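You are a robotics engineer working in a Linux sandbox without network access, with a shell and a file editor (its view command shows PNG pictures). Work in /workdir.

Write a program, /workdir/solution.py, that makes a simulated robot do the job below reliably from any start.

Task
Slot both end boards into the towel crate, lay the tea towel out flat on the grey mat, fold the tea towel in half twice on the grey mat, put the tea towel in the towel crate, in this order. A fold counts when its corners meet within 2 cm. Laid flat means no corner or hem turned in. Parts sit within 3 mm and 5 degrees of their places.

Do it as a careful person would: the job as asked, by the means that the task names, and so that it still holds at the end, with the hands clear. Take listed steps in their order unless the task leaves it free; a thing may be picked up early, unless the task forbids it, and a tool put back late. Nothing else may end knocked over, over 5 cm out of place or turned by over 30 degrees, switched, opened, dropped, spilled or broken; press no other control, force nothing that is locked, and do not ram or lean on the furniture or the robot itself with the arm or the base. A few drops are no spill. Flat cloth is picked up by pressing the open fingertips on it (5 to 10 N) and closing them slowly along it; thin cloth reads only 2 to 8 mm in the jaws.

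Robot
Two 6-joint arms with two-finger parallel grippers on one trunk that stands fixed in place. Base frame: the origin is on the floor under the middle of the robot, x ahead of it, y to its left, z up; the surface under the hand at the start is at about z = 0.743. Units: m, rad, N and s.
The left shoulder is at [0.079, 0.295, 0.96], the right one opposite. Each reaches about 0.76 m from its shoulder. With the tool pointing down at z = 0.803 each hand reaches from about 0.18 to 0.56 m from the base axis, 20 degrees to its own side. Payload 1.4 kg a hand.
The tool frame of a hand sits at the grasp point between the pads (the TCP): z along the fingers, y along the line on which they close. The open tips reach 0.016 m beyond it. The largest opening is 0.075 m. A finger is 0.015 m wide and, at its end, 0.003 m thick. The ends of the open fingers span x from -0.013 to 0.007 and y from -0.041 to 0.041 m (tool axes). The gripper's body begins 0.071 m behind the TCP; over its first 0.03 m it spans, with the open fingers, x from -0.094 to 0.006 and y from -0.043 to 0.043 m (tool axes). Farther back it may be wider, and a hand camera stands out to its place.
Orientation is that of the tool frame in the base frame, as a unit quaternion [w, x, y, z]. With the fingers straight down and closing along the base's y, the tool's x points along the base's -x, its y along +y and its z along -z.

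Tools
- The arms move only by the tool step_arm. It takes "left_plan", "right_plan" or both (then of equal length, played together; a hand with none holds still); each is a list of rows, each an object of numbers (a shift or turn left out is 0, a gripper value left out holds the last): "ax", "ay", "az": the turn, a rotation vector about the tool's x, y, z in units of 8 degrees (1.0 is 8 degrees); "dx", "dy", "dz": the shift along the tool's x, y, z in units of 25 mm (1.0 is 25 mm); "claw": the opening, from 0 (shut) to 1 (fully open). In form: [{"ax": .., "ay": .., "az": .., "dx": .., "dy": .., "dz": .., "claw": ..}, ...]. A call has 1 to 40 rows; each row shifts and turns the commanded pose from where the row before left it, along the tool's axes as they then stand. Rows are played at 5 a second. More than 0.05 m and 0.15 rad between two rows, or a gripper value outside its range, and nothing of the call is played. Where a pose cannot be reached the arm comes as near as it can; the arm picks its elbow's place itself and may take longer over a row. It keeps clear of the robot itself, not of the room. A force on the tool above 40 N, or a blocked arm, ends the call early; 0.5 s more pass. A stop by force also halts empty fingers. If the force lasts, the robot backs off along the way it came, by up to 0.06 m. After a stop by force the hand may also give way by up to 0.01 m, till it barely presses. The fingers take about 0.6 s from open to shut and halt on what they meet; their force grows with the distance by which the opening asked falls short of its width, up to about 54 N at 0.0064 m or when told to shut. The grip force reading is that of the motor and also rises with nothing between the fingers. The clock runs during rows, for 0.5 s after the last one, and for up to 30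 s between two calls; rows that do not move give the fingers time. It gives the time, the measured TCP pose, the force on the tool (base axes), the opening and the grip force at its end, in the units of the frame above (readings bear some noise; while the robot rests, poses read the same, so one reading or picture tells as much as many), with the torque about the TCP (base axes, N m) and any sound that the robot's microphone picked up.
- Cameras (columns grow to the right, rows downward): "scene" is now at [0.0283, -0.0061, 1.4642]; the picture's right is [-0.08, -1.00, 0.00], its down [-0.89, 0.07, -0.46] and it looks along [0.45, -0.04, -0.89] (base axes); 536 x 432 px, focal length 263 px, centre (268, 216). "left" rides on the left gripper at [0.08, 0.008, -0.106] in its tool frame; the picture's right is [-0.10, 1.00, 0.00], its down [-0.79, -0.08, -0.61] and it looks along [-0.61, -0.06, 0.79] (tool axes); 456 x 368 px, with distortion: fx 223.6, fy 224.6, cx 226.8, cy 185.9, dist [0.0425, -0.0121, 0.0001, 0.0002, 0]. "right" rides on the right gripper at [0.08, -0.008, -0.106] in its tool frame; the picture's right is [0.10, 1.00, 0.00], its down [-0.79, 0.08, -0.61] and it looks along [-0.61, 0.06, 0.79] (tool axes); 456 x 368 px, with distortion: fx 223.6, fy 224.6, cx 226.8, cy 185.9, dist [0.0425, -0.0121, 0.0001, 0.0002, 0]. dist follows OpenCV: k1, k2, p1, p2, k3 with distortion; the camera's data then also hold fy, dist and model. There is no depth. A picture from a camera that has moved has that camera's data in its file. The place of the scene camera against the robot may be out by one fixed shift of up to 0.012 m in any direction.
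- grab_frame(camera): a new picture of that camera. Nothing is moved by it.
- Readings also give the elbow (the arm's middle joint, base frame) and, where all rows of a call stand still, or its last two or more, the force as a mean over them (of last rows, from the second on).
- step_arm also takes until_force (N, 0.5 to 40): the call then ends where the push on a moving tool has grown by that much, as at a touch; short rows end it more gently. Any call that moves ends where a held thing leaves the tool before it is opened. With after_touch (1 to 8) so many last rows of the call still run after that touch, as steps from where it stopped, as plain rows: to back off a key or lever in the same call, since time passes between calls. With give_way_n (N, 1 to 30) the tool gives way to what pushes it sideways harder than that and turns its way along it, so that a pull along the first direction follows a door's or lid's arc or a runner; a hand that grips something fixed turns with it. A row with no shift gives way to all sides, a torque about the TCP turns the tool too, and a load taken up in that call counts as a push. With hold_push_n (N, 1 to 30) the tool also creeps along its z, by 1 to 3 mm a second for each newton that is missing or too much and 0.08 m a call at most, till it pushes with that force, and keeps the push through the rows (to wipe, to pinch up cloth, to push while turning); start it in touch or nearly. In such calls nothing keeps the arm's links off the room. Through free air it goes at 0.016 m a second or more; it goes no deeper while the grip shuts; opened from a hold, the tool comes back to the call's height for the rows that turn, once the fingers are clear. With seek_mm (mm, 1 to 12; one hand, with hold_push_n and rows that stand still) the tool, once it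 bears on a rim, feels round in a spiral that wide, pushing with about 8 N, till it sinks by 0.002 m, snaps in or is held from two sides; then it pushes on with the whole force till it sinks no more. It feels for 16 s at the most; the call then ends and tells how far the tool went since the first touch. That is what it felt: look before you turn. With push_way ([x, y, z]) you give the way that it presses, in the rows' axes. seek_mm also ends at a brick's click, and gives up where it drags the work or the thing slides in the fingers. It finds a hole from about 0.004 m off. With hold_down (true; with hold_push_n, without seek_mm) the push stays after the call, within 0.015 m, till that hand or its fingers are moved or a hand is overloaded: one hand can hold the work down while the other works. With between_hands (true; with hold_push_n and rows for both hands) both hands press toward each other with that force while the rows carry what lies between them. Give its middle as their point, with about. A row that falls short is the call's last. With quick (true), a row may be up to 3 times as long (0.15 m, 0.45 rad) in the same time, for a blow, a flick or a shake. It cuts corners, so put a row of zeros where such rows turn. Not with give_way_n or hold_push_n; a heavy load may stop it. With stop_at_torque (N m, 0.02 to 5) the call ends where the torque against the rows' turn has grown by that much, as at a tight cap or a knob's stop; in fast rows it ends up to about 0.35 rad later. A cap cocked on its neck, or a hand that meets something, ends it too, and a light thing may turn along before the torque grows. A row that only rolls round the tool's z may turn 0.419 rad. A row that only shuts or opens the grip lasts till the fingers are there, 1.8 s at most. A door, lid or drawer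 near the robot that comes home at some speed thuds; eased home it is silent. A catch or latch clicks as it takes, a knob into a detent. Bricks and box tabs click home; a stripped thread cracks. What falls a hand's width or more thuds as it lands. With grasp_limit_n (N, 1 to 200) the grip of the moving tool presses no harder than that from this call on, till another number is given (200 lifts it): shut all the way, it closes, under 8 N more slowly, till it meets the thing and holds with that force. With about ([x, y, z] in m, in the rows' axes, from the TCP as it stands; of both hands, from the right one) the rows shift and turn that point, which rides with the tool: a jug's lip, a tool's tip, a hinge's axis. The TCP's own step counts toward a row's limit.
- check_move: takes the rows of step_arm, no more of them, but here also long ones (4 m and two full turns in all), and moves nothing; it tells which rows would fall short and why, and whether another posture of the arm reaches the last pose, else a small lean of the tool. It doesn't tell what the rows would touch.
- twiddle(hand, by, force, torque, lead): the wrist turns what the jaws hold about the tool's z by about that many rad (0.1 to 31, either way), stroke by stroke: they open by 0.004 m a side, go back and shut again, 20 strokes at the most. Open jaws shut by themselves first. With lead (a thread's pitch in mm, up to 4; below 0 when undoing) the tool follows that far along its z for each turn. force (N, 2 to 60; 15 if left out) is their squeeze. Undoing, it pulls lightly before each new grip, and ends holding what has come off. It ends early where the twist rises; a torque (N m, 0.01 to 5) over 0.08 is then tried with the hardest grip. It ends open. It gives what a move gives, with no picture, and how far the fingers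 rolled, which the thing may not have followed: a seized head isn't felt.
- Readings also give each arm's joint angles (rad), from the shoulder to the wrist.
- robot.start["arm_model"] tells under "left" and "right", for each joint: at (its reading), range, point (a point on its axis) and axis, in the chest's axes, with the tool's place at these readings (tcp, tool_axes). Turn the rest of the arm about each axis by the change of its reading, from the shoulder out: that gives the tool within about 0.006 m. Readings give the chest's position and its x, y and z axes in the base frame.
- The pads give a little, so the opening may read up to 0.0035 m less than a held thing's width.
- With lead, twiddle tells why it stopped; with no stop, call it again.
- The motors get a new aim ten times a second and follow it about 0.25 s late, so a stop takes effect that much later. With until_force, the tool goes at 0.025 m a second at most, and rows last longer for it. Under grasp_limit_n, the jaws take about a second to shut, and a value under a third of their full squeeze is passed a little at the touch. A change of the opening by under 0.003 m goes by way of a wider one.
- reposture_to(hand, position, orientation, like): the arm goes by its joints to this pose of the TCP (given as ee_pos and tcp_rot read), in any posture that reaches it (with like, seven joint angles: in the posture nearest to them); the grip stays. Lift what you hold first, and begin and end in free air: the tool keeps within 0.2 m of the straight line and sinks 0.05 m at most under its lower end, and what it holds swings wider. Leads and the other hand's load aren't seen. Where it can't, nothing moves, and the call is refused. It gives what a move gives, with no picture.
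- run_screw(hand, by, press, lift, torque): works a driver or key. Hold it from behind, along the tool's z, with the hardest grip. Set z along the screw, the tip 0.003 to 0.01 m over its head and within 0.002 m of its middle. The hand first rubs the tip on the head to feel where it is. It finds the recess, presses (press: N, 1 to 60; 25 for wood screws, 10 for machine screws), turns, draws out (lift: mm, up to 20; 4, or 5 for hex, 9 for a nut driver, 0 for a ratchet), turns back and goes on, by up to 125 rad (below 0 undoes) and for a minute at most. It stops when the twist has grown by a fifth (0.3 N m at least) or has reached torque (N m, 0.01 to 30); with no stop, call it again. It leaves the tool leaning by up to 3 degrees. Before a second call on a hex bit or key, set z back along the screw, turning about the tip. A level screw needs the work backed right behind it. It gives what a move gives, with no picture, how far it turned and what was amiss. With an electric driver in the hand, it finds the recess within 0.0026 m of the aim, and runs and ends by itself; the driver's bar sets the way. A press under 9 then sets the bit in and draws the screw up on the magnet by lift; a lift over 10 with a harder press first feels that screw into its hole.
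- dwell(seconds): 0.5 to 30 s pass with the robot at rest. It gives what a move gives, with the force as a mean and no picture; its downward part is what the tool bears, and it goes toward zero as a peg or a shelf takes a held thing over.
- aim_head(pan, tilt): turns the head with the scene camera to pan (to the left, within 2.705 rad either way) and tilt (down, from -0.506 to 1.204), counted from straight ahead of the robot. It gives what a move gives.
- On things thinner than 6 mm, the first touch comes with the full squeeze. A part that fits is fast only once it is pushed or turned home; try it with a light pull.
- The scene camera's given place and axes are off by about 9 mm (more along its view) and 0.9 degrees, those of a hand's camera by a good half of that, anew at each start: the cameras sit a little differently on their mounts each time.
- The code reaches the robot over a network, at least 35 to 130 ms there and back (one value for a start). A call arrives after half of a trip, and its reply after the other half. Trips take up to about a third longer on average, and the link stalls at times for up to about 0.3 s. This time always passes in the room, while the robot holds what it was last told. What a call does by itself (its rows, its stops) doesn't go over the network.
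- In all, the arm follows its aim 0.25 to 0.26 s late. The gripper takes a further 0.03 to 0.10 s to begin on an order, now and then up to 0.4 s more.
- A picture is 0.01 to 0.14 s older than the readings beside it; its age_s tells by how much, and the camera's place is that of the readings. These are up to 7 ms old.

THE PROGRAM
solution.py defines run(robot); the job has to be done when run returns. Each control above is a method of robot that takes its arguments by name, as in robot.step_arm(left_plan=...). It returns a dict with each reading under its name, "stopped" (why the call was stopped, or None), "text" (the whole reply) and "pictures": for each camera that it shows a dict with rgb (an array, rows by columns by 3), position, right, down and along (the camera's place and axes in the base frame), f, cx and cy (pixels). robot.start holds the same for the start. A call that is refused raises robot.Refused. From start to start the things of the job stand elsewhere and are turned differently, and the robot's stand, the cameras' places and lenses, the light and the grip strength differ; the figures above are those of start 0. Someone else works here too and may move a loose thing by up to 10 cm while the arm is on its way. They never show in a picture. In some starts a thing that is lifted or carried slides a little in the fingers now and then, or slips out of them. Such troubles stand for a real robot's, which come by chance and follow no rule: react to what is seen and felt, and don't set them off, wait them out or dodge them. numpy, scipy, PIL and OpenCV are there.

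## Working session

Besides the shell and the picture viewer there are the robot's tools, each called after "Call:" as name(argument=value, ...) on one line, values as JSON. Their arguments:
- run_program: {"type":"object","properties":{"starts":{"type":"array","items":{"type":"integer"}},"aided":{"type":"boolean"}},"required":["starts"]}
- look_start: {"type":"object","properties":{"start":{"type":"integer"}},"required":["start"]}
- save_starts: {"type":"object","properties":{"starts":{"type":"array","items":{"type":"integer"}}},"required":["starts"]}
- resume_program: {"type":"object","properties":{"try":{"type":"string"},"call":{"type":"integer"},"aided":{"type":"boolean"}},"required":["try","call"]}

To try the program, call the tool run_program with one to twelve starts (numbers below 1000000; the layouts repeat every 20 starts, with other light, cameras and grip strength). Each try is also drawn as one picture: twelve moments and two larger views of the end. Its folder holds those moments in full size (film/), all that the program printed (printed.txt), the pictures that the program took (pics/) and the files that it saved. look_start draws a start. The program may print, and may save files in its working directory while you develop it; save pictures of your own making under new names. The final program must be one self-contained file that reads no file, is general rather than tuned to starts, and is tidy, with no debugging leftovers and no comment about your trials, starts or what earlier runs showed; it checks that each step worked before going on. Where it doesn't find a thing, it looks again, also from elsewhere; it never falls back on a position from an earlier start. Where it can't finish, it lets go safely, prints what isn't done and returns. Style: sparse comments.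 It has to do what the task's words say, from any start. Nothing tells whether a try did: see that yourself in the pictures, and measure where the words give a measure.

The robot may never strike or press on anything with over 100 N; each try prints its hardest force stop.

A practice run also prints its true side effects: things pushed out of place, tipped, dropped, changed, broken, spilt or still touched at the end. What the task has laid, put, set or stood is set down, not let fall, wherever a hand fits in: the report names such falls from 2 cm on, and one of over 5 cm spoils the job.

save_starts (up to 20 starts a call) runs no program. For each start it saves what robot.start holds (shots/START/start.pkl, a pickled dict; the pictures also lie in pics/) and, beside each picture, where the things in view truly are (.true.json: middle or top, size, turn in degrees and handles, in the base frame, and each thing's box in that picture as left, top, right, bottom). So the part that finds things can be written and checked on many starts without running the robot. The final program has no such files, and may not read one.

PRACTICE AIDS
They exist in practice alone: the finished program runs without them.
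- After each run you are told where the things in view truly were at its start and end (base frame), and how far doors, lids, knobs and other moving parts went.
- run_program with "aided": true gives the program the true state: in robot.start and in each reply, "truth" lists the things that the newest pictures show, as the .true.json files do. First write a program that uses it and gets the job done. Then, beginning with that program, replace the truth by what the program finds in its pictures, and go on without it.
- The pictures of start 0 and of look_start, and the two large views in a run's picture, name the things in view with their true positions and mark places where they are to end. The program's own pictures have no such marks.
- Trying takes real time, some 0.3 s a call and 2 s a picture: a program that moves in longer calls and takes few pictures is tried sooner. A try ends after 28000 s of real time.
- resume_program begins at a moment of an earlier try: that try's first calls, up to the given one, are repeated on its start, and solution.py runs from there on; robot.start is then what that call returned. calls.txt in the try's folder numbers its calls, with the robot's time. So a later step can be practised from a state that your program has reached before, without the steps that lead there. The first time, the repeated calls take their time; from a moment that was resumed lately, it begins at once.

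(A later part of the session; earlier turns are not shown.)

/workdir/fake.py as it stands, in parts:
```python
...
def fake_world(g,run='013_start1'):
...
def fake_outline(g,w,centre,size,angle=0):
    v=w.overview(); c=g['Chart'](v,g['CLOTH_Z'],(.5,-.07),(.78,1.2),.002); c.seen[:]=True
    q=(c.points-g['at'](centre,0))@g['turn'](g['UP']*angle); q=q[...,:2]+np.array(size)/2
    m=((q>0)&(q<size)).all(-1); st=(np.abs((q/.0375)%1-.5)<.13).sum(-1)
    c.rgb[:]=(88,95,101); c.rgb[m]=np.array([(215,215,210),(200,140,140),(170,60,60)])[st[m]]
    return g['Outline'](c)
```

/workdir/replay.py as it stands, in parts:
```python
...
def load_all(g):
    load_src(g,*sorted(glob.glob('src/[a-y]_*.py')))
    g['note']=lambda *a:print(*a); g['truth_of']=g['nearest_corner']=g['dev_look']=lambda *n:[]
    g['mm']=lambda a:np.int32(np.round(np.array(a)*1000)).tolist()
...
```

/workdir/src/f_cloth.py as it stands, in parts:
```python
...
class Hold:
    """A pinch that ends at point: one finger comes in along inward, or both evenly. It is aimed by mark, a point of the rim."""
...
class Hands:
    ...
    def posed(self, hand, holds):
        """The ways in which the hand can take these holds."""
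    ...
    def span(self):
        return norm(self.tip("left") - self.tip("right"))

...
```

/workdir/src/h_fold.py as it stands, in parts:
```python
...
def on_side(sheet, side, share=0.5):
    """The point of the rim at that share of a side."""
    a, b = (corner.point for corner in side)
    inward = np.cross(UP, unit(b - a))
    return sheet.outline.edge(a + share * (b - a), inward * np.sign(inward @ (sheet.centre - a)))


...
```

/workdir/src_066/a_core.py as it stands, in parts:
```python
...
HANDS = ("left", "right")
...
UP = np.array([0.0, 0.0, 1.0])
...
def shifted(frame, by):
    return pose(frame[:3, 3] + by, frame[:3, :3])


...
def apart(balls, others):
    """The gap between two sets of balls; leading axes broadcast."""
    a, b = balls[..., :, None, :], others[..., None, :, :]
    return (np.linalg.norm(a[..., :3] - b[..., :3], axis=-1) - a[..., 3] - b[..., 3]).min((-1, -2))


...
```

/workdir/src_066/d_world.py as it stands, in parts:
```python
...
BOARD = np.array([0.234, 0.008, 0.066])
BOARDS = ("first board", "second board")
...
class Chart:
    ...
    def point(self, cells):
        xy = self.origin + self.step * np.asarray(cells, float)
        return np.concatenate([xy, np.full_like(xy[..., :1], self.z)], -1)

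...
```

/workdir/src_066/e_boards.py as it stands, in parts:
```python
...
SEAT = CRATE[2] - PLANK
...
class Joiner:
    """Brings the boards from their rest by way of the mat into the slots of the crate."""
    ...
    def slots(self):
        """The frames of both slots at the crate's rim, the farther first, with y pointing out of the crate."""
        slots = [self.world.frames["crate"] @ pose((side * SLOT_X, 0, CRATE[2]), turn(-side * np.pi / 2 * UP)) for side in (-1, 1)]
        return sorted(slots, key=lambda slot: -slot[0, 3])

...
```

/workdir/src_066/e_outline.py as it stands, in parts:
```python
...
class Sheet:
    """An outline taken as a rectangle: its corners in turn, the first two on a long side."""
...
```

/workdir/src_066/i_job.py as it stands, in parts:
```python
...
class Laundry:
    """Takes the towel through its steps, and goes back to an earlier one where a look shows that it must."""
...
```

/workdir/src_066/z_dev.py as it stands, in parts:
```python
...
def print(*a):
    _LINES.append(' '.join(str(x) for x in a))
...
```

```bash
cd /workdir && cat src/a_core.py src/b_motion.py
```

```text
"""Slots two end boards into a crate, then spreads, folds and stows a tea towel."""
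import copy
import itertools
import re

import cv2
import numpy as np
from scipy import ndimage, optimize
from scipy.spatial.transform import Rotation

HANDS = ("left", "right")
SIDE = {"left": 1.0, "right": -1.0}
OTHER = {"left": "right", "right": "left"}
UP = np.array([0.0, 0.0, 1.0])
TIP = 0.016
PLATFORM = np.array([0.156, 0.83])


class Failed(Exception):
    """A step could not be done."""


# ---------------------------------------------------------------- geometry

def unit(v):
    v = np.asarray(v, float)
    return v / max(np.linalg.norm(v), 1e-12)


def norm(v):
    return float(np.linalg.norm(v))


def turn(vector):
    return cv2.Rodrigues(np.asarray(vector, float))[0]


def turn_vector(matrix):
    return Rotation.from_matrix(matrix).as_rotvec()


def wrap(angle, period=2 * np.pi):
    return (angle + period / 2) % period - period / 2


def heading(v):
    return float(np.arctan2(v[1], v[0]))


def level(angle):
    return np.array([np.cos(angle), np.sin(angle), 0.0])


def at(xy, z):
    return np.array([xy[0], xy[1], z], float)


def pose(position, rotation=np.eye(3)):
    matrix = np.eye(4)
    matrix[:3, :3] = rotation
    matrix[:3, 3] = position
    return matrix


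def inverse(frame):
    return pose(-frame[:3, :3].T @ frame[:3, 3], frame[:3, :3].T)


def apply(frame, points):
    return np.asarray(points, float) @ frame[:3, :3].T + frame[:3, 3]


def shifted(frame, by):
    return pose(frame[:3, 3] + by, frame[:3, :3])


def nudged(frame, by):
    """A frame shifted and turned about its own origin along the outer axes."""
    return pose(frame[:3, 3] + by[:3], turn(by[3:6]) @ frame[:3, :3])


def blend(a, b, share):
    spin = turn_vector(a[:3, :3].T @ b[:3, :3])
    return pose(a[:3, 3] + share * (b[:3, 3] - a[:3, 3]), a[:3, :3] @ turn(share * spin))


def gap(a, b):
    return norm(a[:3, 3] - b[:3, 3]), norm(turn_vector(a[:3, :3].T @ b[:3, :3]))


def downward(yaw=0.0, lean=0.0, toward=None):
    """Fingers down, the camera looking along yaw; the tips then swing by lean toward a heading."""
    swing = np.cross(level(yaw if toward is None else toward), UP)
    return turn(lean * swing) @ turn(yaw * UP) @ np.diag([-1.0, 1.0, -1.0])


# ---------------------------------------------------------------- kinematics

class Arm:
    """Closed-form inverse kinematics: a swivel, three joints in one plane, a side swing and a roll."""

    def __init__(self, model, chest):
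        self.used = [i for i, axis in enumerate(model["axis"]) if norm(axis) > 0.5]
        self.rest = np.array(model["at"])[self.used]
        self.range = np.array(model["range"])[self.used]
        self.points = points = apply(chest, np.array(model["point"])[self.used])
        self.axes = axes = np.array([chest[:3, :3] @ unit(model["axis"][i]) for i in self.used])
        self.tool = chest @ pose(model["tcp"], Rotation.from_matrix(np.array(model["tool_axes"]).T).as_matrix())
        self.base = points[0]
        wrist = points[5] + axes[5] * ((points[4] - points[5]) @ axes[5])
        self.wrist = apply(inverse(self.tool), wrist)
        out = level(heading(wrist - self.base))
        self.shoulder = np.array([(points[1] - self.base) @ out, points[1, 2]])
        self.links = [norm(points[2] - points[1]), norm(points[3] - points[2]), norm(wrist - points[3])]
        across = np.cross(UP, out)
        swing = unit(np.cross(wrist - points[3], across))
        self.signs = np.sign([axes[0] @ UP, *(axes[1:4] @ across), axes[4] @ swing, axes[5] @ self.tool[:3, 2]])
        self.zero = self.rest - self.signs * self.angles(self.tool)

    def angles(self, tool):
        wrist = apply(tool, self.wrist)
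        swivel = heading(wrist - self.base)
        out = level(swivel)
        across = np.array([-out[1], out[0], 0.0])
        pointing = tool[:3, 2]
        pitch = np.arctan2(pointing @ out, pointing[2])
        reach = np.array([(wrist - self.base) @ out, wrist[2]]) - self.shoulder
        reach -= self.links[2] * np.array([np.sin(pitch), np.cos(pitch)])
        upper, fore = self.links[:2]
        cosine = np.clip((reach @ reach - upper ** 2 - fore ** 2) / (2 * upper * fore), -0.999, 0.987)
        elbow = np.arccos(cosine)
        lift = np.arctan2(*reach) - np.arctan2(fore * np.sin(elbow), upper + fore * cosine)
        swing = UP * np.sin(pitch) - out * np.cos(pitch)
        roll = np.arctan2(tool[:3, 1] @ swing, -tool[:3, 0] @ swing)
        return np.array([swivel, lift, elbow, pitch - lift - elbow, np.arcsin(np.clip(pointing @ across, -1, 1)), roll])

    def joints(self, tool):
        middle = self.range.mean(1)
        return middle + wrap(self.zero + self.signs * self.angles(tool) - middle)

    def room(self, tool):
        """How far (rad) a pose stays from the ends of the joints; below zero it is out of reach."""
        joints = self.joints(tool)
        return float(min((joints - self.range[:, 0]).min(), (self.range[:, 1] - joints).min(), (joints[2] - 0.41) / 1.7))

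    def nearest(self, tool):
        """The pose itself, or one close to it that the joints allow."""
        return tool if self.room(tool) > 0.01 else self.forward(self.joints(tool).clip(self.range[:, 0] + 0.01, self.range[:, 1] - 0.01))

    def chain(self, joints):
        """The places and axes of the joints, and the pose of the tool."""
        frame, points, axes = np.eye(4), [], []
        for point, axis, angle in zip(self.points, self.axes, joints - self.rest):
            points.append(apply(frame, point))
            axes.append(frame[:3, :3] @ axis)
            spin = turn(axis * angle)
            frame = frame @ pose(point - spin @ point, spin)
        return np.array(points), np.array(axes), frame @ self.tool

    def forward(self, joints):
        return self.chain(joints)[2]

    def balls(self, tool, width):
        """Balls (x, y, z, radius) that cover the hand and then the forearm."""
        joints = self.chain(self.joints(tool))[0]
        hand = np.array([(0, 0, 0, 0.014 + 0.4 * width), (-0.02, 0, -0.04, 0.033 + 0.4 * width), (-0.044, 0, -0.085, 0.055),
                         (-0.044, 0, -0.135, 0.048), (0.035, 0, -0.12, 0.025), (0.087, 0, -0.113, 0.03)])
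        centres = np.vstack([apply(tool, hand[:, :3]), joints[4], np.linspace(joints[3], joints[2], 5)])
        return np.c_[centres, np.r_[hand[:, 3], np.full(6, 0.057)]]

    def off_trunk(self, tool, width):
        """How far the arm stays from the robot's mast, its platform and the arm's own column."""
        balls = self.balls(tool, width)
        mast = np.linalg.norm(np.maximum(np.abs(balls[:, :2]) - (0.145, 0.07), 0), axis=1) - np.minimum(balls[:, 3], 0.045)
        above = np.maximum(balls[:7, 2] - self.shoulder[1], 0)
        column = np.linalg.norm(np.c_[balls[:7, :2] - self.base[:2], above], axis=1) - balls[:7, 3] - 0.075
        fingers = apply(tool, [(x, side * (width / 2 + 0.027), TIP) for x in (-0.094, 0.007) for side in (-1, 1)])
        balls = np.vstack([balls[2:], np.c_[fingers, np.zeros(4)]])
        beyond = balls[:, [0, 2]] - PLATFORM
        platform = np.linalg.norm(np.maximum(beyond, 0), axis=1) + np.minimum(beyond.max(1), 0) - balls[:, 3]
        return float(min(mast.min(), column.min(), platform.min()))

    def bearing(self, point):
        return heading(np.asarray(point)[:2] - self.base[:2])


def apart(balls, others):
    """The gap between two sets of balls; leading axes broadcast."""
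    a, b = balls[..., :, None, :], others[..., None, :, :]
    return (np.linalg.norm(a[..., :3] - b[..., :3], axis=-1) - a[..., 3] - b[..., 3]).min((-1, -2))


class Drift:
    """A Kalman filter for how far a hand lies from its readings: tool, joint zeros, sag and arm base."""

    def __init__(self, arm, wrist=(0.0, 0.0)):
        self.arm = arm
        self.settled = False
        self.values = np.r_[-0.0007, 0, -0.0018, np.zeros(6), wrist, 0, np.radians([-1.2, -0.6, -1.9, -5.7]), 0.002, 0, -0.003, 0, -0.015, 0]
        spread = np.r_[0.0006, 0.0006, 0.0015, np.radians([0.4, 0.4, 0.4, 0.7, 0.7, 0.7, 2, 2, 2, 1, 1, 1, 1.5]),
                       0.014, 0.012, 0.003, 0.006, 0.006, 0.015]
        self.doubt = np.diag(spread ** 2)
        self.noise = np.diag(np.r_[np.full(3, 0.0007), np.full(3, 0.002)] ** 2)

    def slopes(self, told):
        points, axes, _ = self.arm.chain(self.arm.joints(told))
        swings = np.c_[np.cross(axes, told[:3, 3] - points), axes].T
        levers = np.cross(axes, apply(told, (-0.044, 0, -0.1)) - points)[:, 2]
        base = np.eye(6)
        base[:3, 3:] = np.cross(np.eye(3), told[:3, 3] - self.arm.base).T
        return np.hstack([np.kron(np.eye(2), told[:3, :3]), swings, (swings * levers)[:, 1:5], base])

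    def true(self, told):
        return nudged(told, self.slopes(told) @ self.values)

    def told(self, true):
        guess = nudged(true, -self.slopes(true) @ self.values)
        return nudged(true, -self.slopes(guess) @ self.values)

    def covariance(self, told):
        slopes = self.slopes(told)
        return slopes @ self.doubt @ slopes.T + self.noise

    def learn(self, told, change, left_over):
        """Takes in that the hand was found off by change, with that covariance left over."""
        before = self.covariance(told)
        gain = self.doubt @ self.slopes(told).T @ np.linalg.inv(before)
        self.values = self.values + gain @ change
        self.doubt = self.doubt - gain @ (before - left_over) @ gain.T


# ---------------------------------------------------------------- pictures

class View:
    """A picture, freed of lens distortion, with the pose of its camera."""

    def __init__(self, picture):
        self.lens = np.array([[picture["f"], 0, picture["cx"] - 0.5],
                              [0, picture.get("fy", picture["f"]), picture["cy"] - 0.5], [0, 0, 1.0]])
        self.rgb = np.ascontiguousarray(picture["rgb"], np.uint8)
        if picture.get("dist") is not None:
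            size = self.rgb.shape[1::-1]
            maps = cv2.initUndistortRectifyMap(self.lens, np.array(picture["dist"], float), None, self.lens, size, cv2.CV_32FC1)
            self.rgb = cv2.remap(self.rgb, *maps, cv2.INTER_CUBIC, borderMode=cv2.BORDER_REPLICATE)
        axes = np.array([picture["right"], picture["down"], picture["along"]]).T
        self.told = pose(picture["position"], Rotation.from_matrix(axes).as_matrix())
        self.pose = self.told
        self.smooth = cv2.GaussianBlur(self.rgb.astype(np.float32), (0, 0), 0.7)
        self.hidden = np.zeros(self.rgb.shape[:2], np.uint8)
        self.agreement = 0.0

    def project(self, points, camera=None):
        local = apply(inverse(self.pose if camera is None else camera), points)
        return (local / np.maximum(local[..., 2:], 1e-3)) @ self.lens[:2].T

    def rays(self, pixels, camera=None):
        pixels = np.asarray(pixels, float)
        local = np.concatenate([pixels, np.ones_like(pixels[..., :1])], -1) @ np.linalg.inv(self.lens).T
        return local @ (self.pose if camera is None else camera)[:3, :3].T

    def on_level(self, pixels, z, camera=None):
        origin = (self.pose if camera is None else camera)[:3, 3]
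        rays = self.rays(pixels, camera)
        return origin + rays * (z - origin[2]) / np.minimum(rays[..., 2:], -1e-3)


# ---------------------------------------------------------------- motion

OPENING = 0.075
EMPTY = 0.0008
CRUISE = 0.92
ROW_KEYS = ("dx", "dy", "dz", "ax", "ay", "az")
ROW_UNITS = np.repeat([0.025, np.radians(8)], 3)


class Halted(Failed):
    """A move ended before its last row."""


def row_between(a, b):
    step = inverse(a) @ b
    return dict(zip(ROW_KEYS, (np.r_[step[:3, 3], turn_vector(step[:3, :3])] / ROW_UNITS).round(5).tolist()))


def row_step(row):
    values = ROW_UNITS * [row.get(key, 0.0) for key in ROW_KEYS]
    return pose(values[:3], turn(values[3:]))


def subdivided(tracks, longest):
    """Puts in rows wherever a step of a hand shifts or turns farther than one row may."""
    finer = {hand: track[:1] for hand, track in tracks.items()}
    for legs in zip(*(zip(track, track[1:]) for track in tracks.values())):
        count = int(max(max(gap(a[0], b[0]) / longest) for a, b in legs)) + 1
        for track, ((a, _), (b, width)) in zip(finer.values(), legs):
            track += [(blend(a, b, part / count), width) for part in range(1, count + 1)]
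    return finer


def paced(paths, speed, spin):
    """Resamples the hands' paths together into one pose a row."""
    legs = max(map(len, paths.values())) - 1
    paths = {hand: path + path[-1:] * (legs + 1 - len(path)) for hand, path in paths.items()}
    seconds = [max(max(np.divide(gap(*path[leg:leg + 2]), (speed, spin))) for path in paths.values()) + 1e-6 for leg in range(legs)]
    clock = np.r_[0, np.cumsum(seconds)]
    places = np.interp(np.linspace(0, clock[-1], int(5 * clock[-1]) + 2)[1:], clock, np.arange(legs + 1)).clip(0, legs - 1e-9)
    return {hand: [blend(*path[int(place):int(place) + 2], place % 1) for place in places] for hand, path in paths.items()}


class Body:
    """The robot, moved through true poses in the base frame."""

    def __init__(self, robot):
        self.robot = robot
        self.state = robot.start
        chest = pose(self.state["chest position"], np.array(self.state["chest axes"]).T)
        self.arms = {hand: Arm(robot.start["arm_model"][hand], chest) for hand in HANDS}
        self.drift = {hand: Drift(arm) for hand, arm in self.arms.items()}
        self.command = {hand: self.told(hand) for hand in HANDS}

    def told(self, hand):
        w, x, y, z = self.state[hand + "_tcp_rot"]
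        return pose(self.state[hand + "_ee_pos"], Rotation.from_quat([x, y, z, w]).as_matrix())

    def tool(self, hand):
        return self.drift[hand].true(self.told(hand))

    def aim(self, hand):
        return self.drift[hand].true(self.command[hand])

    def width(self, hand):
        return self.state[hand + "_grip_width"]

    def grips(self, hand):
        return self.width(hand) > EMPTY and (self.width(hand) < 0.01 or self.state[hand + "_grip_force"] > 3)

    def force(self, hand):
        return np.array(self.state[hand + "_wrist_force"])

    def look(self, camera):
        return View(self.robot.grab_frame(camera=camera)["pictures"][camera])

    def play(self, rows, **options):
        """Plays rows of step_arm and returns why they ended early, if they did."""
        try:
            self.state = self.robot.step_arm(**{hand + "_plan": plan for hand, plan in rows.items()}, **options)
        except self.robot.Refused as refusal:
            raise Failed(f"a move was refused: {refusal}") from refusal
        reason = self.state["stopped"] or next((f"{key}: {self.state[key]}" for key in self.state if "out of reach" in key), None)
        for hand, plan in rows.items():
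            self.command[hand] = self.told(hand) if reason else np.linalg.multi_dot([self.command[hand], *map(row_step, plan)])
        return reason

    def jaws(self, widths, **options):
        self.play({hand: [{"claw": width / OPENING}, {}] for hand, width in widths.items()}, **options)

    def step(self, tracks, **options):
        """Plays one row for each pose and opening (None keeps it) of the hands' tracks."""
        tracks = {hand: [(self.arms[hand].nearest(self.drift[hand].told(tool)), width) for tool, width in track] for hand, track in tracks.items()}
        longest = np.array([0.048, 0.145]) * (3 if options.get("quick") else 1)
        while any(tracks.values()):
            tracks = subdivided({hand: [(self.command[hand], None), *track] for hand, track in tracks.items()}, longest)
            rows = {hand: [row_between(last, told) | ({} if width is None else {"claw": float(np.clip(width / OPENING, 0, 1))})
                           for (last, _), (told, width) in zip(track, track[1:41])] for hand, track in tracks.items()}
            holding = [hand for hand in HANDS if self.grips(hand)]
            reason = self.play(rows, **options)
            if reason and ("left the tool" not in reason or any(self.width(hand) < EMPTY for hand in holding)):
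                raise Halted(reason)
            played = int(re.search(r"\d+", f"{reason} 40")[0])
            tracks = {hand: track[1 + max(played, 1):] for hand, track in tracks.items()}

    def follow(self, paths, speed=0.2, spin=0.6, width=None, **options):
        """Leads the hands together through their lists of poses."""
        paths = paced({hand: [self.aim(hand), *path] for hand, path in paths.items()}, speed, spin)
        widths = width if isinstance(width, dict) else dict.fromkeys(paths, width)
        self.step({hand: [(tool, widths[hand]) for tool in path] for hand, path in paths.items()}, **options)

    def move(self, hand, *path, **options):
        self.follow({hand: path}, **options)

    def sink(self, hand, push):
        """How far below a surface the command must lie for the soft arm to push with that force."""
        return 0.003 + 0.0042 * push * norm((self.told(hand)[:3, 3] - self.arms[hand].base)[:2])

    def astray(self, hand):
        """How far, sideways, the hand has come to rest from its command."""
        return at((self.told(hand) - self.command[hand])[:3, 3], 0.0)

    def room(self, hand, tool):
        return self.arms[hand].room(self.drift[hand].told(tool))

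    def off_trunk(self, hand, tool, width=0.0):
        return self.arms[hand].off_trunk(self.drift[hand].told(tool), width)

    def in_reach(self, hand, goal, about=(0, 0, 0)):
        """The pose, leaned about a point of the tool as far as the arm's reach or the trunk demands."""
        arm, point = self.arms[hand], apply(goal, about)
        swing = np.cross(level(arm.bearing(point)), UP)
        found = []
        for lean in np.radians([*range(0, -27 * int(point[0] < 0.35), -3), *range(0, 110, 2)]):
            rotation = turn(lean * swing) @ goal[:3, :3]
            leaned = pose(point - rotation @ about, rotation)
            if arm.room(leaned) > 0 and self.room(hand, leaned) > 0.08:
                found.append((self.off_trunk(hand, leaned, self.width(hand)), leaned))
                if found[-1][0] > 0.01 or len(found) > 9:
                    break
        if not found:
            raise Failed(f"the {hand} hand cannot reach {point.round(2)}")
        return max(found, key=lambda option: option[0])[1]

    def risen(self, hand, tool):
        return self.in_reach(hand, shifted(tool, UP * (CRUISE - tool[2, 3]))) if tool[2, 3] < CRUISE else tool

    def waiting(self, hand, swivel=0.0):
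        angle = SIDE[hand] * swivel
        return pose(at(self.arms[hand].base + 0.29 * level(angle), 0.97), downward(angle))

    def route(self, hand, *stops):
        """Joint-wise from stop to stop, kept at the cruising height."""
        arm = self.arms[hand]
        joints = [arm.joints(stop) for stop in stops]
        between = [arm.forward(q) for a, b in zip(joints, joints[1:]) for q in np.linspace(a, b, 12 // (len(stops) - 1) + 1)[1:]]
        return [self.risen(hand, tool) if tool[2, 3] < CRUISE - 0.01 else tool for tool in between]

    def between_arms(self, paths):
        """The least gap between the arms along paths of equal length."""
        return float(apart(*(np.array([self.arms[hand].balls(tool, self.width(hand)) for tool in paths.get(hand, [self.tool(hand)])])
                             for hand in HANDS)).min())

    def clearance(self, paths):
        trunk = min(self.off_trunk(hand, tool, self.width(hand)) for hand, path in paths.items() for tool in path)
        return min(trunk, self.between_arms(paths) - 0.008)

    def aloft(self, tools):
        """Poses at the cruising height over these, moved aside where the arms would meet there."""
        for aside in (0.0, 0.03, 0.06, 0.09):
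            risen = {hand: self.risen(hand, shifted(tool, (0, SIDE[hand] * aside, 0))) for hand, tool in tools.items()}
            if self.between_arms({hand: [tool] for hand, tool in risen.items()}) > 0.04:
                break
        return risen

    def travel(self, goals, width=None, speed=0.22):
        """Up, across and down to the goals, by the first way that keeps the arms clear."""
        starts, ends = self.aloft({hand: self.aim(hand) for hand in goals}), self.aloft(goals)
        enough = min(0.015, self.clearance({hand: [starts[hand], ends[hand]] for hand in goals}) - 0.004)
        ways = []
        for detours, late in itertools.product(((), HANDS[:1], HANDS[1:], HANDS), (None, *HANDS)):
            paths = {}
            for hand in goals:
                route = self.route(hand, starts[hand], *[self.waiting(hand)] * (hand in detours), ends[hand])
                paths[hand] = [starts[hand]] * 8 + route if hand == late else [starts[hand]] + route + route[-1:] * 7
            ways.append((self.clearance(paths), paths))
            if ways[-1][0] > enough:
                break
        room, paths = max(ways, key=lambda way: way[0])
        if room < enough - 0.02:
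            raise Failed("the arms have no clear way")
        self.follow({hand: path + [goals[hand]] for hand, path in paths.items()}, speed=speed, spin=0.68, width=width)

    def park(self, hands=HANDS):
        goals = {hand: self.waiting(hand, 1.1) for hand in hands}
        goals = {hand: goal for hand, goal in goals.items() if gap(self.tool(hand), goal)[0] > 0.06}
        if goals:
            self.travel(goals)
```

```bash
cd /workdir && cat src/e_outline.py src/g_spread.py
```

```text
# ---------------------------------------------------------------- seeing the towel

CLOTH_Z = MAT_Z + 0.002
STRIPE = 0.034
PLACES = np.array([(1, 1), (-1, 1), (-1, -1), (1, -1)])


class Corner:
    """A corner of the towel's outline, with the way along its middle into the cloth."""

    def __init__(self, point, inward, quality):
        self.point, self.inward, self.quality = point, inward, quality


class Outline:
    """The towel in a chart: its area, its rim and those corners at which two hems meet."""

    def __init__(self, chart):
        self.chart, rgb = chart, chart.rgb
        red = reddish(rgb) & chart.seen
        warmth = rgb[..., 0] / (rgb[..., 2] + 1)
        light = ((rgb[..., 0] > 145) & (warmth > 0.87) | (rgb[..., 0] > 70) & (warmth > 1.02)) & ~wooden(rgb)
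        mask = (red | light) & chart.seen & morph(red, cv2.MORPH_DILATE, 0.034 / chart.step)
        mask = ndimage.binary_fill_holes(morph(mask, cv2.MORPH_CLOSE, 0.005 / chart.step))
        labels, count = ndimage.label(morph(mask, cv2.MORPH_OPEN, 1))
        stripes = ndimage.sum(red, labels, np.arange(count + 1)) * chart.step ** 2
        self.mask = (labels > 0) & (stripes > max(1e-4, 0.05 * stripes[1:].max(initial=0)))[labels]
        self.points = chart.points[self.mask]
        self.area = len(self.points) * chart.step ** 2
        self.clear = ~morph(np.pad(~chart.seen[1:-1, 1:-1], 1, constant_values=True), cv2.MORPH_DILATE, 3)
        self.loops = [loop[:, 0, ::-1] for loop in cv2.findContours(self.mask.astype(np.uint8), cv2.RETR_EXTERNAL, cv2.CHAIN_APPROX_NONE)[0]]
        self.rim = chart.point(np.concatenate([np.zeros((0, 2)), *(loop[self.clear[tuple(loop.T)]] for loop in self.loops)]))
        self.redness = np.log((rgb[..., 0] + 4) / (rgb[..., 1] + 4))
        self.corners = [corner for loop in self.loops for corner in self.corners_of(loop)]

    def weave(self, point, radius):
        """The direction of the stripes round a point, times four, as a complex number that is 1 long where they agree."""
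        offsets = (self.points - point)[:, :2]
        near = np.linalg.norm(offsets, axis=1) < radius
        if near.sum() < 20:
            return 0j
        redness = self.redness[self.mask][near]
        angles = np.linspace(0, np.pi, 24, endpoint=False)
        waves = np.exp(2j * np.pi / STRIPE * offsets[near] @ np.array([np.cos(angles), np.sin(angles)]))
        power = np.abs((redness - redness.mean()) @ waves) ** 4 + 1e-12
        return power @ np.exp(4j * angles) / power.sum()

    def edge(self, point, inward, reach=0.04):
        """The rim near a point, as met by one who comes along inward."""
        offsets = self.points - point
        near = (np.abs(offsets @ np.cross(UP, inward)) < 0.012) & (np.abs(offsets @ inward) < reach)
        if not near.any():
            raise Failed("the towel is no longer where it was seen")
        return Corner(point + inward * (offsets[near] @ inward).min(), inward, 0.0)

    def corner_toward(self, inward):
        """The outmost corner as met by one who comes along inward; a mere point of the rim has no quality."""
        if not len(self.points):
            raise Failed("the towel is not to be seen")
        outmost = Corner(self.points[(self.points @ inward).argmin()], inward, 0.0)
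        found = [corner for corner in self.corners if corner.inward @ inward > 0.8 and norm(corner.point - outmost.point) < 0.04]
        return max([outmost, *found], key=lambda corner: corner.quality)

    def corners_of(self, loop):
        points = ndimage.gaussian_filter1d(self.chart.point(loop), 1.0, axis=0, mode="wrap")
        run = np.r_[0, np.cumsum(np.linalg.norm(np.diff(points, axis=0), axis=1))]
        even = np.searchsorted(run, np.arange(0, run[-1], 0.002))
        points, clear = points[even], self.clear[tuple(loop[even].T)]
        if len(points) < 60:
            return
        ahead, behind = np.roll(points, -12, 0) - points, points - np.roll(points, 12, 0)
        bend = -np.arctan2(np.cross(behind, ahead)[:, 2], (behind * ahead).sum(1)) * np.sign(cv2.contourArea(np.float32(loop[:, ::-1]), True))
        for index in np.nonzero((bend > 0.9) & (bend == ndimage.maximum_filter1d(bend, 21, mode="wrap")))[0]:
            if not clear[np.arange(index - 14, index + 15) % len(points)].all():
                continue
            sides = [(index + way * np.arange(4, 22)) % len(points) for way in (1, -1)]
            sides = [points[side[clear[side]]] for side in sides]
            ways = [np.linalg.svd(side - side.mean(0))[2][0] for side in sides]
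            ways = [way * np.sign(way @ (side[-1] - side[0])) for way, side in zip(ways, sides)]
            if abs(ways[0] @ ways[1]) > 0.5:
                continue
            along = np.linalg.lstsq(np.c_[ways[0], -ways[1]], sides[1].mean(0) - sides[0].mean(0), rcond=None)[0][0]
            tip, inward = sides[0].mean(0) + along * ways[0], unit(ways[0] + ways[1])
            weave = self.weave(tip + 0.035 * inward, 0.048)
            twist = abs(np.angle(-weave * np.exp(-4j * heading(inward)))) / 4
            faults = np.array([ways[0] @ ways[1] / 0.35, twist / 0.2, norm(tip - points[index]) / 0.012, max(0.45 - abs(weave), 0) / 0.3])
            quality = float(np.exp(-faults @ faults))
            if quality > 0.1:
                yield Corner(tip, inward, quality)


class Sheet:
    """An outline taken as a rectangle: its corners in turn, the first two on a long side."""

    def __init__(self, outline):
        if not len(outline.points):
            raise Failed("the towel is not to be seen")
        self.outline, self.centre = outline, outline.points.mean(0)
        box = cv2.boxPoints(cv2.minAreaRect(np.float32(outline.points[:, :2])))
        box = np.roll(box, int(norm(box[1] - box[0]) < norm(box[2] - box[1])), 0)
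        self.corners = [outline.corner_toward(at(unit(unit(before - point) + unit(after - point)), 0))
                        for before, point, after in zip(np.roll(box, 1, 0), box, np.roll(box, -1, 0))]
        self.sides = list(zip(self.corners, self.corners[1:] + self.corners[:1]))
        self.lengths = np.array([norm(a.point - b.point) for a, b in self.sides]).reshape(2, 2)
        self.share = outline.area / TOWEL.prod()
        self.square = min(corner.quality for corner in self.corners)
        along = unit(self.corners[1].point - self.corners[0].point + self.corners[2].point - self.corners[3].point)
        self.axes = np.array([along, np.cross(along, UP)]) * np.sign(along[1] + 1e-9)

    def corner(self, place):
        """The corner on the left (1) or right (-1), and on the far (1) or near (-1) side."""
        return max(self.corners, key=lambda corner: corner.point @ (place @ self.axes))

    def dent(self):
        """How far the rim lies, at the most, inside the full towel as fitted to the corners."""
        corners = np.array([self.corner(place).point for place in PLACES])
        spin = np.angle((corners[:, :2] @ (1, 1j)) @ ((PLACES * TOWEL) @ (-1j, 1)))
        offsets = (self.outline.rim - corners.mean(0)) @ np.array([level(spin + np.pi / 2), level(spin)]).T
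        return (TOWEL / 2 - np.abs(offsets)).min(1).max()

    def measures(self, size, slack):
        return (np.abs(self.lengths - size) < slack).all() and abs(self.outline.area / np.prod(size) - 1.05) < 0.22

    def breadth(self, side):
        """The mean width near the left (1) or right (-1) end."""
        depths = (self.corner(np.array([side, 1])).point - self.outline.points) @ self.axes[0] * side
        return (np.abs(depths - 0.09) < 0.04).sum() * self.outline.chart.step ** 2 / 0.08


class Pattern:
    """Where the stripes run on the flat towel: by them the top layer of a pile is told from those below."""

    STEP, PATCH, REACH = 0.001, 0.046, (-0.008, 0.05)

    def __init__(self, sheet):
        outline, waves = sheet.outline, 0
        for place in PLACES:
            corner = sheet.corner(place).point
            hems = np.array([unit(sheet.corner(place * flip).point - corner) for flip in ((-1, 1), (1, -1))])
            depths = (outline.points - corner) @ np.linalg.pinv(hems)
            near = (np.abs(depths - 0.005 - STRIPE) < STRIPE).all(1)
            redness = outline.redness[outline.mask][near]
            waves = waves + (redness - redness.sum() / max(near.sum(), 1)) @ np.exp(2j * np.pi / STRIPE * place * (TOWEL / 2 - depths[near] + 0.002))
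        self.phases = np.angle(waves)

    def find(self, sheet, place, spot, facing=1):
        """Where a spot of the towel (in halves of its size) lies on top at that corner of a pile, and how well it matches."""
        outline, start = sheet.outline, sheet.corner(place).point
        spots = spot * TOWEL / 2 - facing * np.outer(np.arange(0.004, self.PATCH, self.STEP), place)
        stripes = np.maximum(np.cos(2 * np.pi / STRIPE * spots - self.phases), -0.2)
        patch = np.float32(stripes[:, :1] + stripes[:, 1] + 0.7 * stripes[:, :1] * stripes[:, 1])
        depths = np.arange(self.REACH[0], self.REACH[1] + self.PATCH, self.STEP)
        grid, found = np.stack(np.meshgrid(depths, depths, indexing="ij"), -1), []
        for twists in itertools.product((0, -0.1, 0.1, -0.2, 0.2), repeat=2):
            inward = np.array([-side * turn(UP * twist) @ axis for side, twist, axis in zip(place, twists, sheet.axes)])
            cells = outline.chart.cell(start + (grid + 0.004) @ inward)
            scores = cv2.matchTemplate(sample(np.float32(outline.redness), cells[..., ::-1]), patch, cv2.TM_CCOEFF_NORMED)
            merits = scores - 5 * grid[:len(scores), :len(scores)].sum(-1) - 0.6 * np.square(twists).sum()
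            for cell in np.argwhere(scores == ndimage.maximum_filter(scores, 21)):
                found.append((merits[tuple(cell)], start + grid[tuple(cell)] @ inward, scores[tuple(cell)]))
        return max(found, key=lambda match: match[0])[1:]


# ---------------------------------------------------------------- laying the towel out

def corner_holds(corner, askew=0.0, width=0.042):
    """Holds that pinch a corner along its middle or, at the cost of askew, along either hem."""
    holds = []
    for side in (-1, 0, 1):
        inward = level(heading(corner.inward) + side * np.pi / 4)
        aside = level(heading(corner.inward) - side * np.pi / 4) * (0.012 if side else 0.003)
        holds.append(Hold(corner.point + inward * (0.008 + width) + aside, inward, width, corner, askew * abs(side)))
    return holds


def rough_holds(outline, rim_point):
    """Wide holds just inside a point of the rim, or on a corner there."""
    near = outline.points[np.linalg.norm(outline.points - rim_point, axis=1) < 0.06]
    mark = Corner(rim_point, unit(near.mean(0) - rim_point), 0.0)
    ways = [level(heading(mark.inward) + turned) for turned in np.arange(-2, 2) * np.pi / 4]
    holds = [Hold(rim_point + (0.024 + 0.01 * way @ mark.inward) * mark.inward + 0.03 * way, way, 0.06, mark, 1.3 - 0.3 * way @ mark.inward)
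             for way in ways]
    for corner in outline.corners:
        if corner.quality > 0.4 and norm(corner.point - rim_point) < 0.04:
            holds += corner_holds(corner)
    return holds


class Spreader:
    """Opens the towel by hanging it from ever better holds and drawing it over the mat."""

    def __init__(self, hands):
        self.hands, self.world, self.body = hands, hands.world, hands.body
        self.middle = self.world.frames["mat"][:3, 3] + (0, 0.005, 0)
        self.chance = np.random.default_rng(0)
        self.ways, self.shares = [], []

    def take_anywhere(self, outline):
        """Pinches the clearest corner, or else a place that sticks out far."""
        centre, best = outline.points.mean(0), (None, np.inf)
        places = [(corner.point, 6 * corner.quality) for corner in outline.corners if corner.quality > 0.45]
        places += [(outline.rim[(outline.rim @ level(angle)).argmax()], 0.0) for angle in np.arange(8) * np.pi / 4]
        for point, worth in places:
            hand = HANDS[int(point[1] < 0)]
            holds, cost = self.hands.choose({hand: rough_holds(outline, point)})
            cost += 2 * abs(norm((point - self.body.arms[hand].base)[:2]) - 0.4) - 40 * min(norm(point - centre), 0.13) - worth + self.chance.random()
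            best = min(best, (holds, cost), key=lambda option: option[1])
        if best[0] is None:
            raise Failed("the towel is out of reach")
        self.hands.pinch(best[0])
        return next(iter(best[0]))

    def take_outmost(self, hand, outline, angle):
        """Pinches the towel where it reaches farthest toward a heading, or near there."""
        for turned in (0, 0.5, -0.5, 1, -1):
            holds, _ = self.hands.choose({hand: rough_holds(outline, outline.rim[(outline.rim @ level(angle + turned)).argmax()])})
            if holds:
                return self.hands.pinch(holds)
        raise Failed("the towel is out of reach")

    def hang(self, hand):
        """How far the towel hangs down from a hand."""
        view = self.world.overview()
        eye, tip = view.pose[:3, 3], self.hands.tip(hand)
        lowest = self.hands.outline(view).points[:, 0].min(initial=1.0)
        length = tip[2] - eye[2] + (eye[2] - CLOTH_Z) * (tip[0] - eye[0]) / (lowest - eye[0])
        note('hang', length, mm(tip[2] - towel_truth(self.world)[0][:, 2]))
        return length

    def trail(self, hand):
        """Hangs the towel from one hand and draws it over the mat; the other hand takes the corner that trails."""
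        hands, side, y = self.hands, SIDE[hand], self.middle[1]
        start = hands.tip(hand)
        hands.carry({hand: [at(start, max(start[2], 0.9)), (0.45, (start[1] + y + side * 0.2) / 2, 1.13), (0.46, y + side * 0.1, 1.27),
                            (0.46, y - side * 0.06, 1.25)]}, {hand: downward(-side * 0.7)}, 0.22)
        scale = np.clip(self.hang(hand) / 0.5, 0.6, 1)
        line = ((0.46, -0.06, 0.507), (0.46, 0.09, 0.447), (0.44, 0.26, 0.327), (0.42, 0.39, 0.177))
        hands.carry({hand: [(x, y + side * scale * aside, MAT_Z + scale * rise) for x, aside, rise in line]}, {hand: downward()}, 0.17)
        for _ in range(3):
            outline, tip = hands.outline(), hands.tip(hand)
            short = side * y - (side * outline.rim[:, 1]).min()
            if short < 0.0 or abs(tip[1]) > 0.5:
                break
            hands.carry({hand: [tip + (0, side * (short + 0.04), 0)]}, {hand: downward()}, 0.12)
        self.take_outmost(OTHER[hand], outline, -side * np.pi / 2)

    def drape(self):
        """Hangs the towel taut between both hands and lays it over the mat toward the robot; returns its span."""
        hands, (x, y, _) = self.hands, self.middle
        half = max(hands.span() / 2 - 0.003, 0.08)
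        hands.swing({hand: np.array([x + 0.04, y + SIDE[hand] * half, 1.1]) for hand in HANDS}, dict.fromkeys(HANDS, downward()))
        span = hands.tauten()
        goals = {hand: Hold((x - 0.135, y + 0.01 + SIDE[hand] * min(span, 0.46) / 2), level(0), 0) for hand in HANDS}
        for goal in goals.values():
            goal.rotation = downward()
        hands.lay(goals, skimming(level(np.pi), TOWEL[1] - 0.03, 0.09, 0.04))
        return span

    def neighbour(self, outline):
        """The hand that is to change its hold, and its corner: the end of a long hem that runs on top to the other hand."""
        options = []
        for hand, corner in itertools.product(HANDS, outline.corners):
            hem = at(self.hands.tip(OTHER[hand]), CLOTH_Z) - corner.point
            if hem[0] < -0.09 and norm(hem) > 0.33:
                inside = np.cross(UP, unit(hem)) * np.sign(np.cross(hem, corner.inward)[2])
                weave = outline.weave(corner.point + hem / 2 + 0.045 * inside, 0.055)
                options.append(((weave * np.exp(-4j * heading(hem))).real + 0.5 * corner.quality, hand, corner))
        note('neighbours', [(round(a, 2), h, mm(c.point[:2]), round(c.quality, 2)) for a, h, c in options])
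        return max(options, key=lambda option: option[0], default=(0, None, None))[1:]

    def open_up(self, outline):
        """One try to get from any heap, by way of two opposite corners, to a towel that lies about open."""
        hands, self.ways, self.shares = self.hands, [True], []
        self.trail(self.take_anywhere(outline))
        if self.drape() > 0.39:
            outline = hands.outline()
            hand, corner = self.neighbour(outline)
            if hand and outline.area < 0.75 * TOWEL.prod():
                hands.let_go([hand])
                hands.pinch(hands.chosen({hand: rough_holds(outline, corner.point)}))
                self.drape()
        hands.let_go(HANDS)

    def hem_holds(self, sheet, hem):
        """The best holds of both hands on the ends of a hem, and their cost."""
        options = [self.hands.choose({hand: corner_holds(corner, 1.5) if corner.quality > 0.2 else rough_holds(sheet.outline, corner.point)
                                      for hand, corner in zip(HANDS, ends)})
                   for ends in (hem, hem[::-1]) if unit(ends[1].point - ends[0].point)[1] < 0.3]
        return min(options, key=lambda option: option[1])

    def relay(self, sheet):
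        """Takes a long hem by its corners and lays the towel down anew, toward the robot or, more smoothly, away from it."""
        hands, options = self.hands, []
        for hem in sheet.sides[::2]:
            holds, cost = self.hem_holds(sheet, hem)
            if holds:
                left, right = (holds[hand].mark.point for hand in HANDS)
                toward, quality = bool(np.cross(left - right, UP) @ (sheet.centre - left) > 0), min(corner.quality for corner in hem)
                repeats = len(list(itertools.takewhile(lambda way: way == toward, reversed(self.ways))))
                options.append((0.3 * cost - quality - (quality > 0.3 and not toward) + 0.9 * repeats + 0.3 * self.chance.random(), toward, holds))
        if not options:
            return self.open_up(sheet.outline)
        _, toward, holds = min(options, key=lambda option: option[0])
        note('relay', toward)
        self.ways.append(toward)
        hands.pinch(holds)
        hands.rise(HANDS, 0.025)
        way = level(np.pi * toward)
        goals = conveying(holds, self.middle + (0, 0.01, 0) + way * 0.15, np.pi / 2, hands.tauten(0.006))
        goals = hands.choose({hand: [goal] for hand, goal in goals.items()})[0] or goals
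        hands.lay(goals, skimming(way, TOWEL[1] - 0.015, 0.14 if toward else 0.075))
        hands.unpinch(goals)

    def improve(self, sheet):
        """Lays a towel that is mostly open anew, as long as that leads anywhere; else begins from one corner."""
        self.shares.append(sheet.share)
        stuck = len(self.shares) > 9 or len(self.shares) > 4 and max(self.shares[-3:]) < 0.88
        if not stuck and (sheet.share > 0.62 or sheet.lengths.max() > 0.4 and sheet.square > 0.1):
            self.relay(sheet)
        else:
            self.open_up(sheet.outline)

    def put_down(self):
        """Lays whatever is held on the mat and lets go."""
        hands = self.hands
        held = [hand for hand in HANDS if hands.holds(hand)]
        if len(held) == 1 and hands.tip(held[0])[2] > 0.8:
            hand = held[0]
            hands.let_go([OTHER[hand]])
            self.body.park([OTHER[hand]])
            line = np.linspace((0.45, self.middle[1] - SIDE[hand] * 0.06, 1.05), (0.42, self.middle[1] + SIDE[hand] * 0.12, 0.77), 4)
            hands.carry({hand: [at(hands.tip(hand), max(hands.tip(hand)[2], 0.95)), *line]}, {hand: downward()})
        elif held and max(hands.tip(hand)[2] for hand in held) > 0.8:
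            self.drape()
        hands.let_go(HANDS)
```

```bash
cd /workdir && cat fake.py | head -70; cat > tmp/t73.py <<'EOF'
from fake import *
load_all(globals()); note=lambda *a:None; towel_truth=lambda w:(np.zeros((4,3)),0); nearest_corner=lambda *a:''
L,b,w,goto,R=fake_world(globals(),sys.argv[1]); m=w.frames['mat'][:3,3]; J=Joiner(w)
for p,s in zip(BOARDS,J.slots()): w.frames[p]=shifted(s,UP*(BOARD[2]/2-SEAT))
La=Laundry(w,J); H,S,F=La.hands,La.spreader,La.folder; H.aim=lambda *a:None; H.tauten=lambda *a:H.span()
fo=lambda c,*a:fake_outline(globals(),w,m[:2]+c,*a)
print(m)
sheet=Sheet(fo((0,.01),(.308,.438)))
marks = sorted((on_side(sheet, side) for side in sheet.sides[::2]), key=lambda mark: mark.point[0])
for ms in (marks,marks[::-1]):
  hs={hand: [Hold(mark.point + 0.012 * mark.inward , np.cross(UP, mark.inward), 0.048, mark, even=True)] for hand, mark in zip(HANDS, ms)}
  able={h:H.posed(h,v) for h,v in hs.items()}
  for h in able: print(h,hs[h][0].point,[(o.sides,o.rotation[:,2].round(2).tolist(),round(o.cost,2)) for o in able[h]])
  if all(able.values()): print(apart(np.array([o.balls for o in able['left']])[:,None],np.array([o.balls for o in able['right']])[None]).max())
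EOF
./py tmp/t73.py 018_start1; ./py tmp/t73.py 040_start12
```

```text
# kinematic stand-in for the robot, to catch crashes before a run
from replay import *
def fake_world(g,run='013_start1'):
    L,b,w,goto=rebuild(g,run); pose,turn,Rot=g['pose'],g['turn'],g['Rotation']
    goto(3,False); b.command={h:b.told(h) for h in g['HANDS']}; w.survey(); del b.park
    class F:
        class Refused(Exception): pass
        rows=0; held=.002
        def step_arm(s,**kw):
            st=dict(b.state); st['stopped']=None; TT={}; said=0
            assert len({len(v) for k,v in kw.items() if 'plan' in k})==1
            for h in g['HANDS']:
                T=b.told(h); TT[h]=[T]
                for r in kw.get(h+'_plan',[]):
                    d=np.array([r.get(k,0) for k in('dx','dy','dz')])*.025; a=np.radians(8)*np.array([r.get(k,0) for k in('ax','ay','az')])
                    assert np.linalg.norm(d)<.05*(1+2*('quick' in kw)) and np.linalg.norm(a)<.15*(1+2*('quick' in kw)),(d,a)
                    T=T@pose(d,turn(a)); TT[h].append(T)
                    if 'claw' in r: st[h+'_grip_width']=max(r['claw']*.075,s.held); st[h+'_grip_force']=50*(r['claw']==0)
                    A=b.arms[h]; wd=st[h+'_grip_width']; e=(A.room(T),A.off_trunk(T,wd),w.off_things(b.drift[h].true(T),wd) if s.held<.005 else 1)
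                    if (e[0]<.02 or min(e)<0) and said<2: said+=1; print('  tight',sys._getframe(3).f_code.co_name,sys._getframe(4).f_code.co_name,h,T[:3,3].round(3),np.round(e,3))
                x,y,z,ww=Rot.from_matrix(T[:3,:3]).as_quat(); st[h+'_tcp_rot']=[ww,x,y,z]; st[h+'_ee_pos']=T[:3,3].tolist()
            B=[np.array([b.arms[h].balls(T,0.02) for T in TT[h]]) for h in g['HANDS']]
            if g['apart'](*B).min()<.01: print('  arms close',*[sys._getframe(k).f_code.co_name for k in (3,4,5)],g['apart'](*B).min().round(3))
            s.rows+=max(map(len,TT.values()))+3
            return st
        def grab_frame(s,camera): return [o for n,kw,o in L if n=='grab_frame' and kw['camera']==camera][0]
    b.robot=F()
    return L,b,w,goto,b.robot
def fake_outline(g,w,centre,size,angle=0):
    v=w.overview(); c=g['Chart'](v,g['CLOTH_Z'],(.5,-.07),(.78,1.2),.002); c.seen[:]=True
    q=(c.points-g['at'](centre,0))@g['turn'](g['UP']*angle); q=q[...,:2]+np.array(size)/2
    m=((q>0)&(q<size)).all(-1); st=(np.abs((q/.0375)%1-.5)<.13).sum(-1)
    c.rgb[:]=(88,95,101); c.rgb[m]=np.array([(215,215,210),(200,140,140),(170,60,60)])[st[m]]
    return g['Outline'](c)
[ 0.4471 -0.0616  0.74  ]
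left [ 0.306 -0.052  0.743] [((-1,), [-0.34, 0.0, -0.94], np.float64(0.22)), ((-1,), [-0.26, 0.0, -0.97], np.float64(0.15)), ((-1,), [-0.17, 0.0, -0.98], np.float64(0.1)), ((-1,), [-0.09, 0.0, -1.0], np.float64(0.06)), ((-1,), [0.0, 0.0, -1.0], np.float64(0.03)), ((-1,), [0.09, 0.0, -1.0], np.float64(0.03)), ((-1,), [0.17, 0.0, -0.98], np.float64(0.24))]
right [ 0.588 -0.052  0.743] [((1,), [0.42, 0.0, -0.91], np.float64(0.32)), ((1,), [0.5, 0.0, -0.87], np.float64(0.18)), ((1,), [0.57, 0.0, -0.82], np.float64(0.27)), ((1,), [0.64, 0.0, -0.77], np.float64(0.36))]
0.003294536939632664
left [ 0.588 -0.052  0.743] [((1,), [0.64, 0.0, -0.77], np.float64(0.57))]
right [ 0.306 -0.052  0.743] [((-1,), [-0.34, 0.0, -0.94], np.float64(0.21)), ((-1,), [-0.26, 0.0, -0.97], np.float64(0.14)), ((-1,), [-0.17, 0.0, -0.98], np.float64(0.09)), ((-1,), [-0.09, 0.0, -1.0], np.float64(0.05)), ((-1,), [0.0, 0.0, -1.0], np.float64(0.02)), ((-1,), [0.09, 0.0, -1.0], np.float64(0.01)), ((-1,), [0.17, 0.0, -0.98], np.float64(0.02)), ((-1,), [0.26, 0.0, -0.97], np.float64(0.39))]
-0.008291772920432344
[ 0.4635 -0.0705  0.74  ]
left [ 0.322 -0.06   0.743] [((-1,), [-0.26, 0.0, -0.97], np.float64(0.32)), ((-1,), [-0.17, 0.0, -0.98], np.float64(0.1)), ((-1,), [-0.09, 0.0, -1.0], np.float64(0.06)), ((-1,), [0.0, 0.0, -1.0], np.float64(0.03)), ((-1,), [0.09, -0.0, -1.0], np.float64(0.03)), ((-1,), [0.17, -0.0, -0.98], np.float64(0.03)), ((-1,), [0.26, -0.0, -0.97], np.float64(0.05)), ((-1,), [0.34, -0.0, -0.94], np.float64(0.35))]
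right [ 0.604 -0.06   0.743] [((1,), [0.42, 0.0, -0.91], np.float64(0.12)), ((1,), [0.5, 0.0, -0.87], np.float64(0.19)), ((1,), [0.57, 0.0, -0.82], np.float64(0.27)), ((1,), [0.64, 0.0, -0.77], np.float64(0.36))]
0.00781947504953883
left [ 0.604 -0.06   0.743] []
right [ 0.322 -0.06   0.743] [((-1,), [-0.34, 0.0, -0.94], np.float64(0.21)), ((-1,), [-0.26, 0.0, -0.97], np.float64(0.14)), ((-1,), [-0.17, 0.0, -0.98], np.float64(0.09)), ((-1,), [-0.09, 0.0, -1.0], np.float64(0.05)), ((-1,), [0.0, 0.0, -1.0], np.float64(0.03)), ((-1,), [0.09, -0.0, -1.0], np.float64(0.02)), ((-1,), [0.17, -0.0, -0.98], np.float64(0.29))]
```

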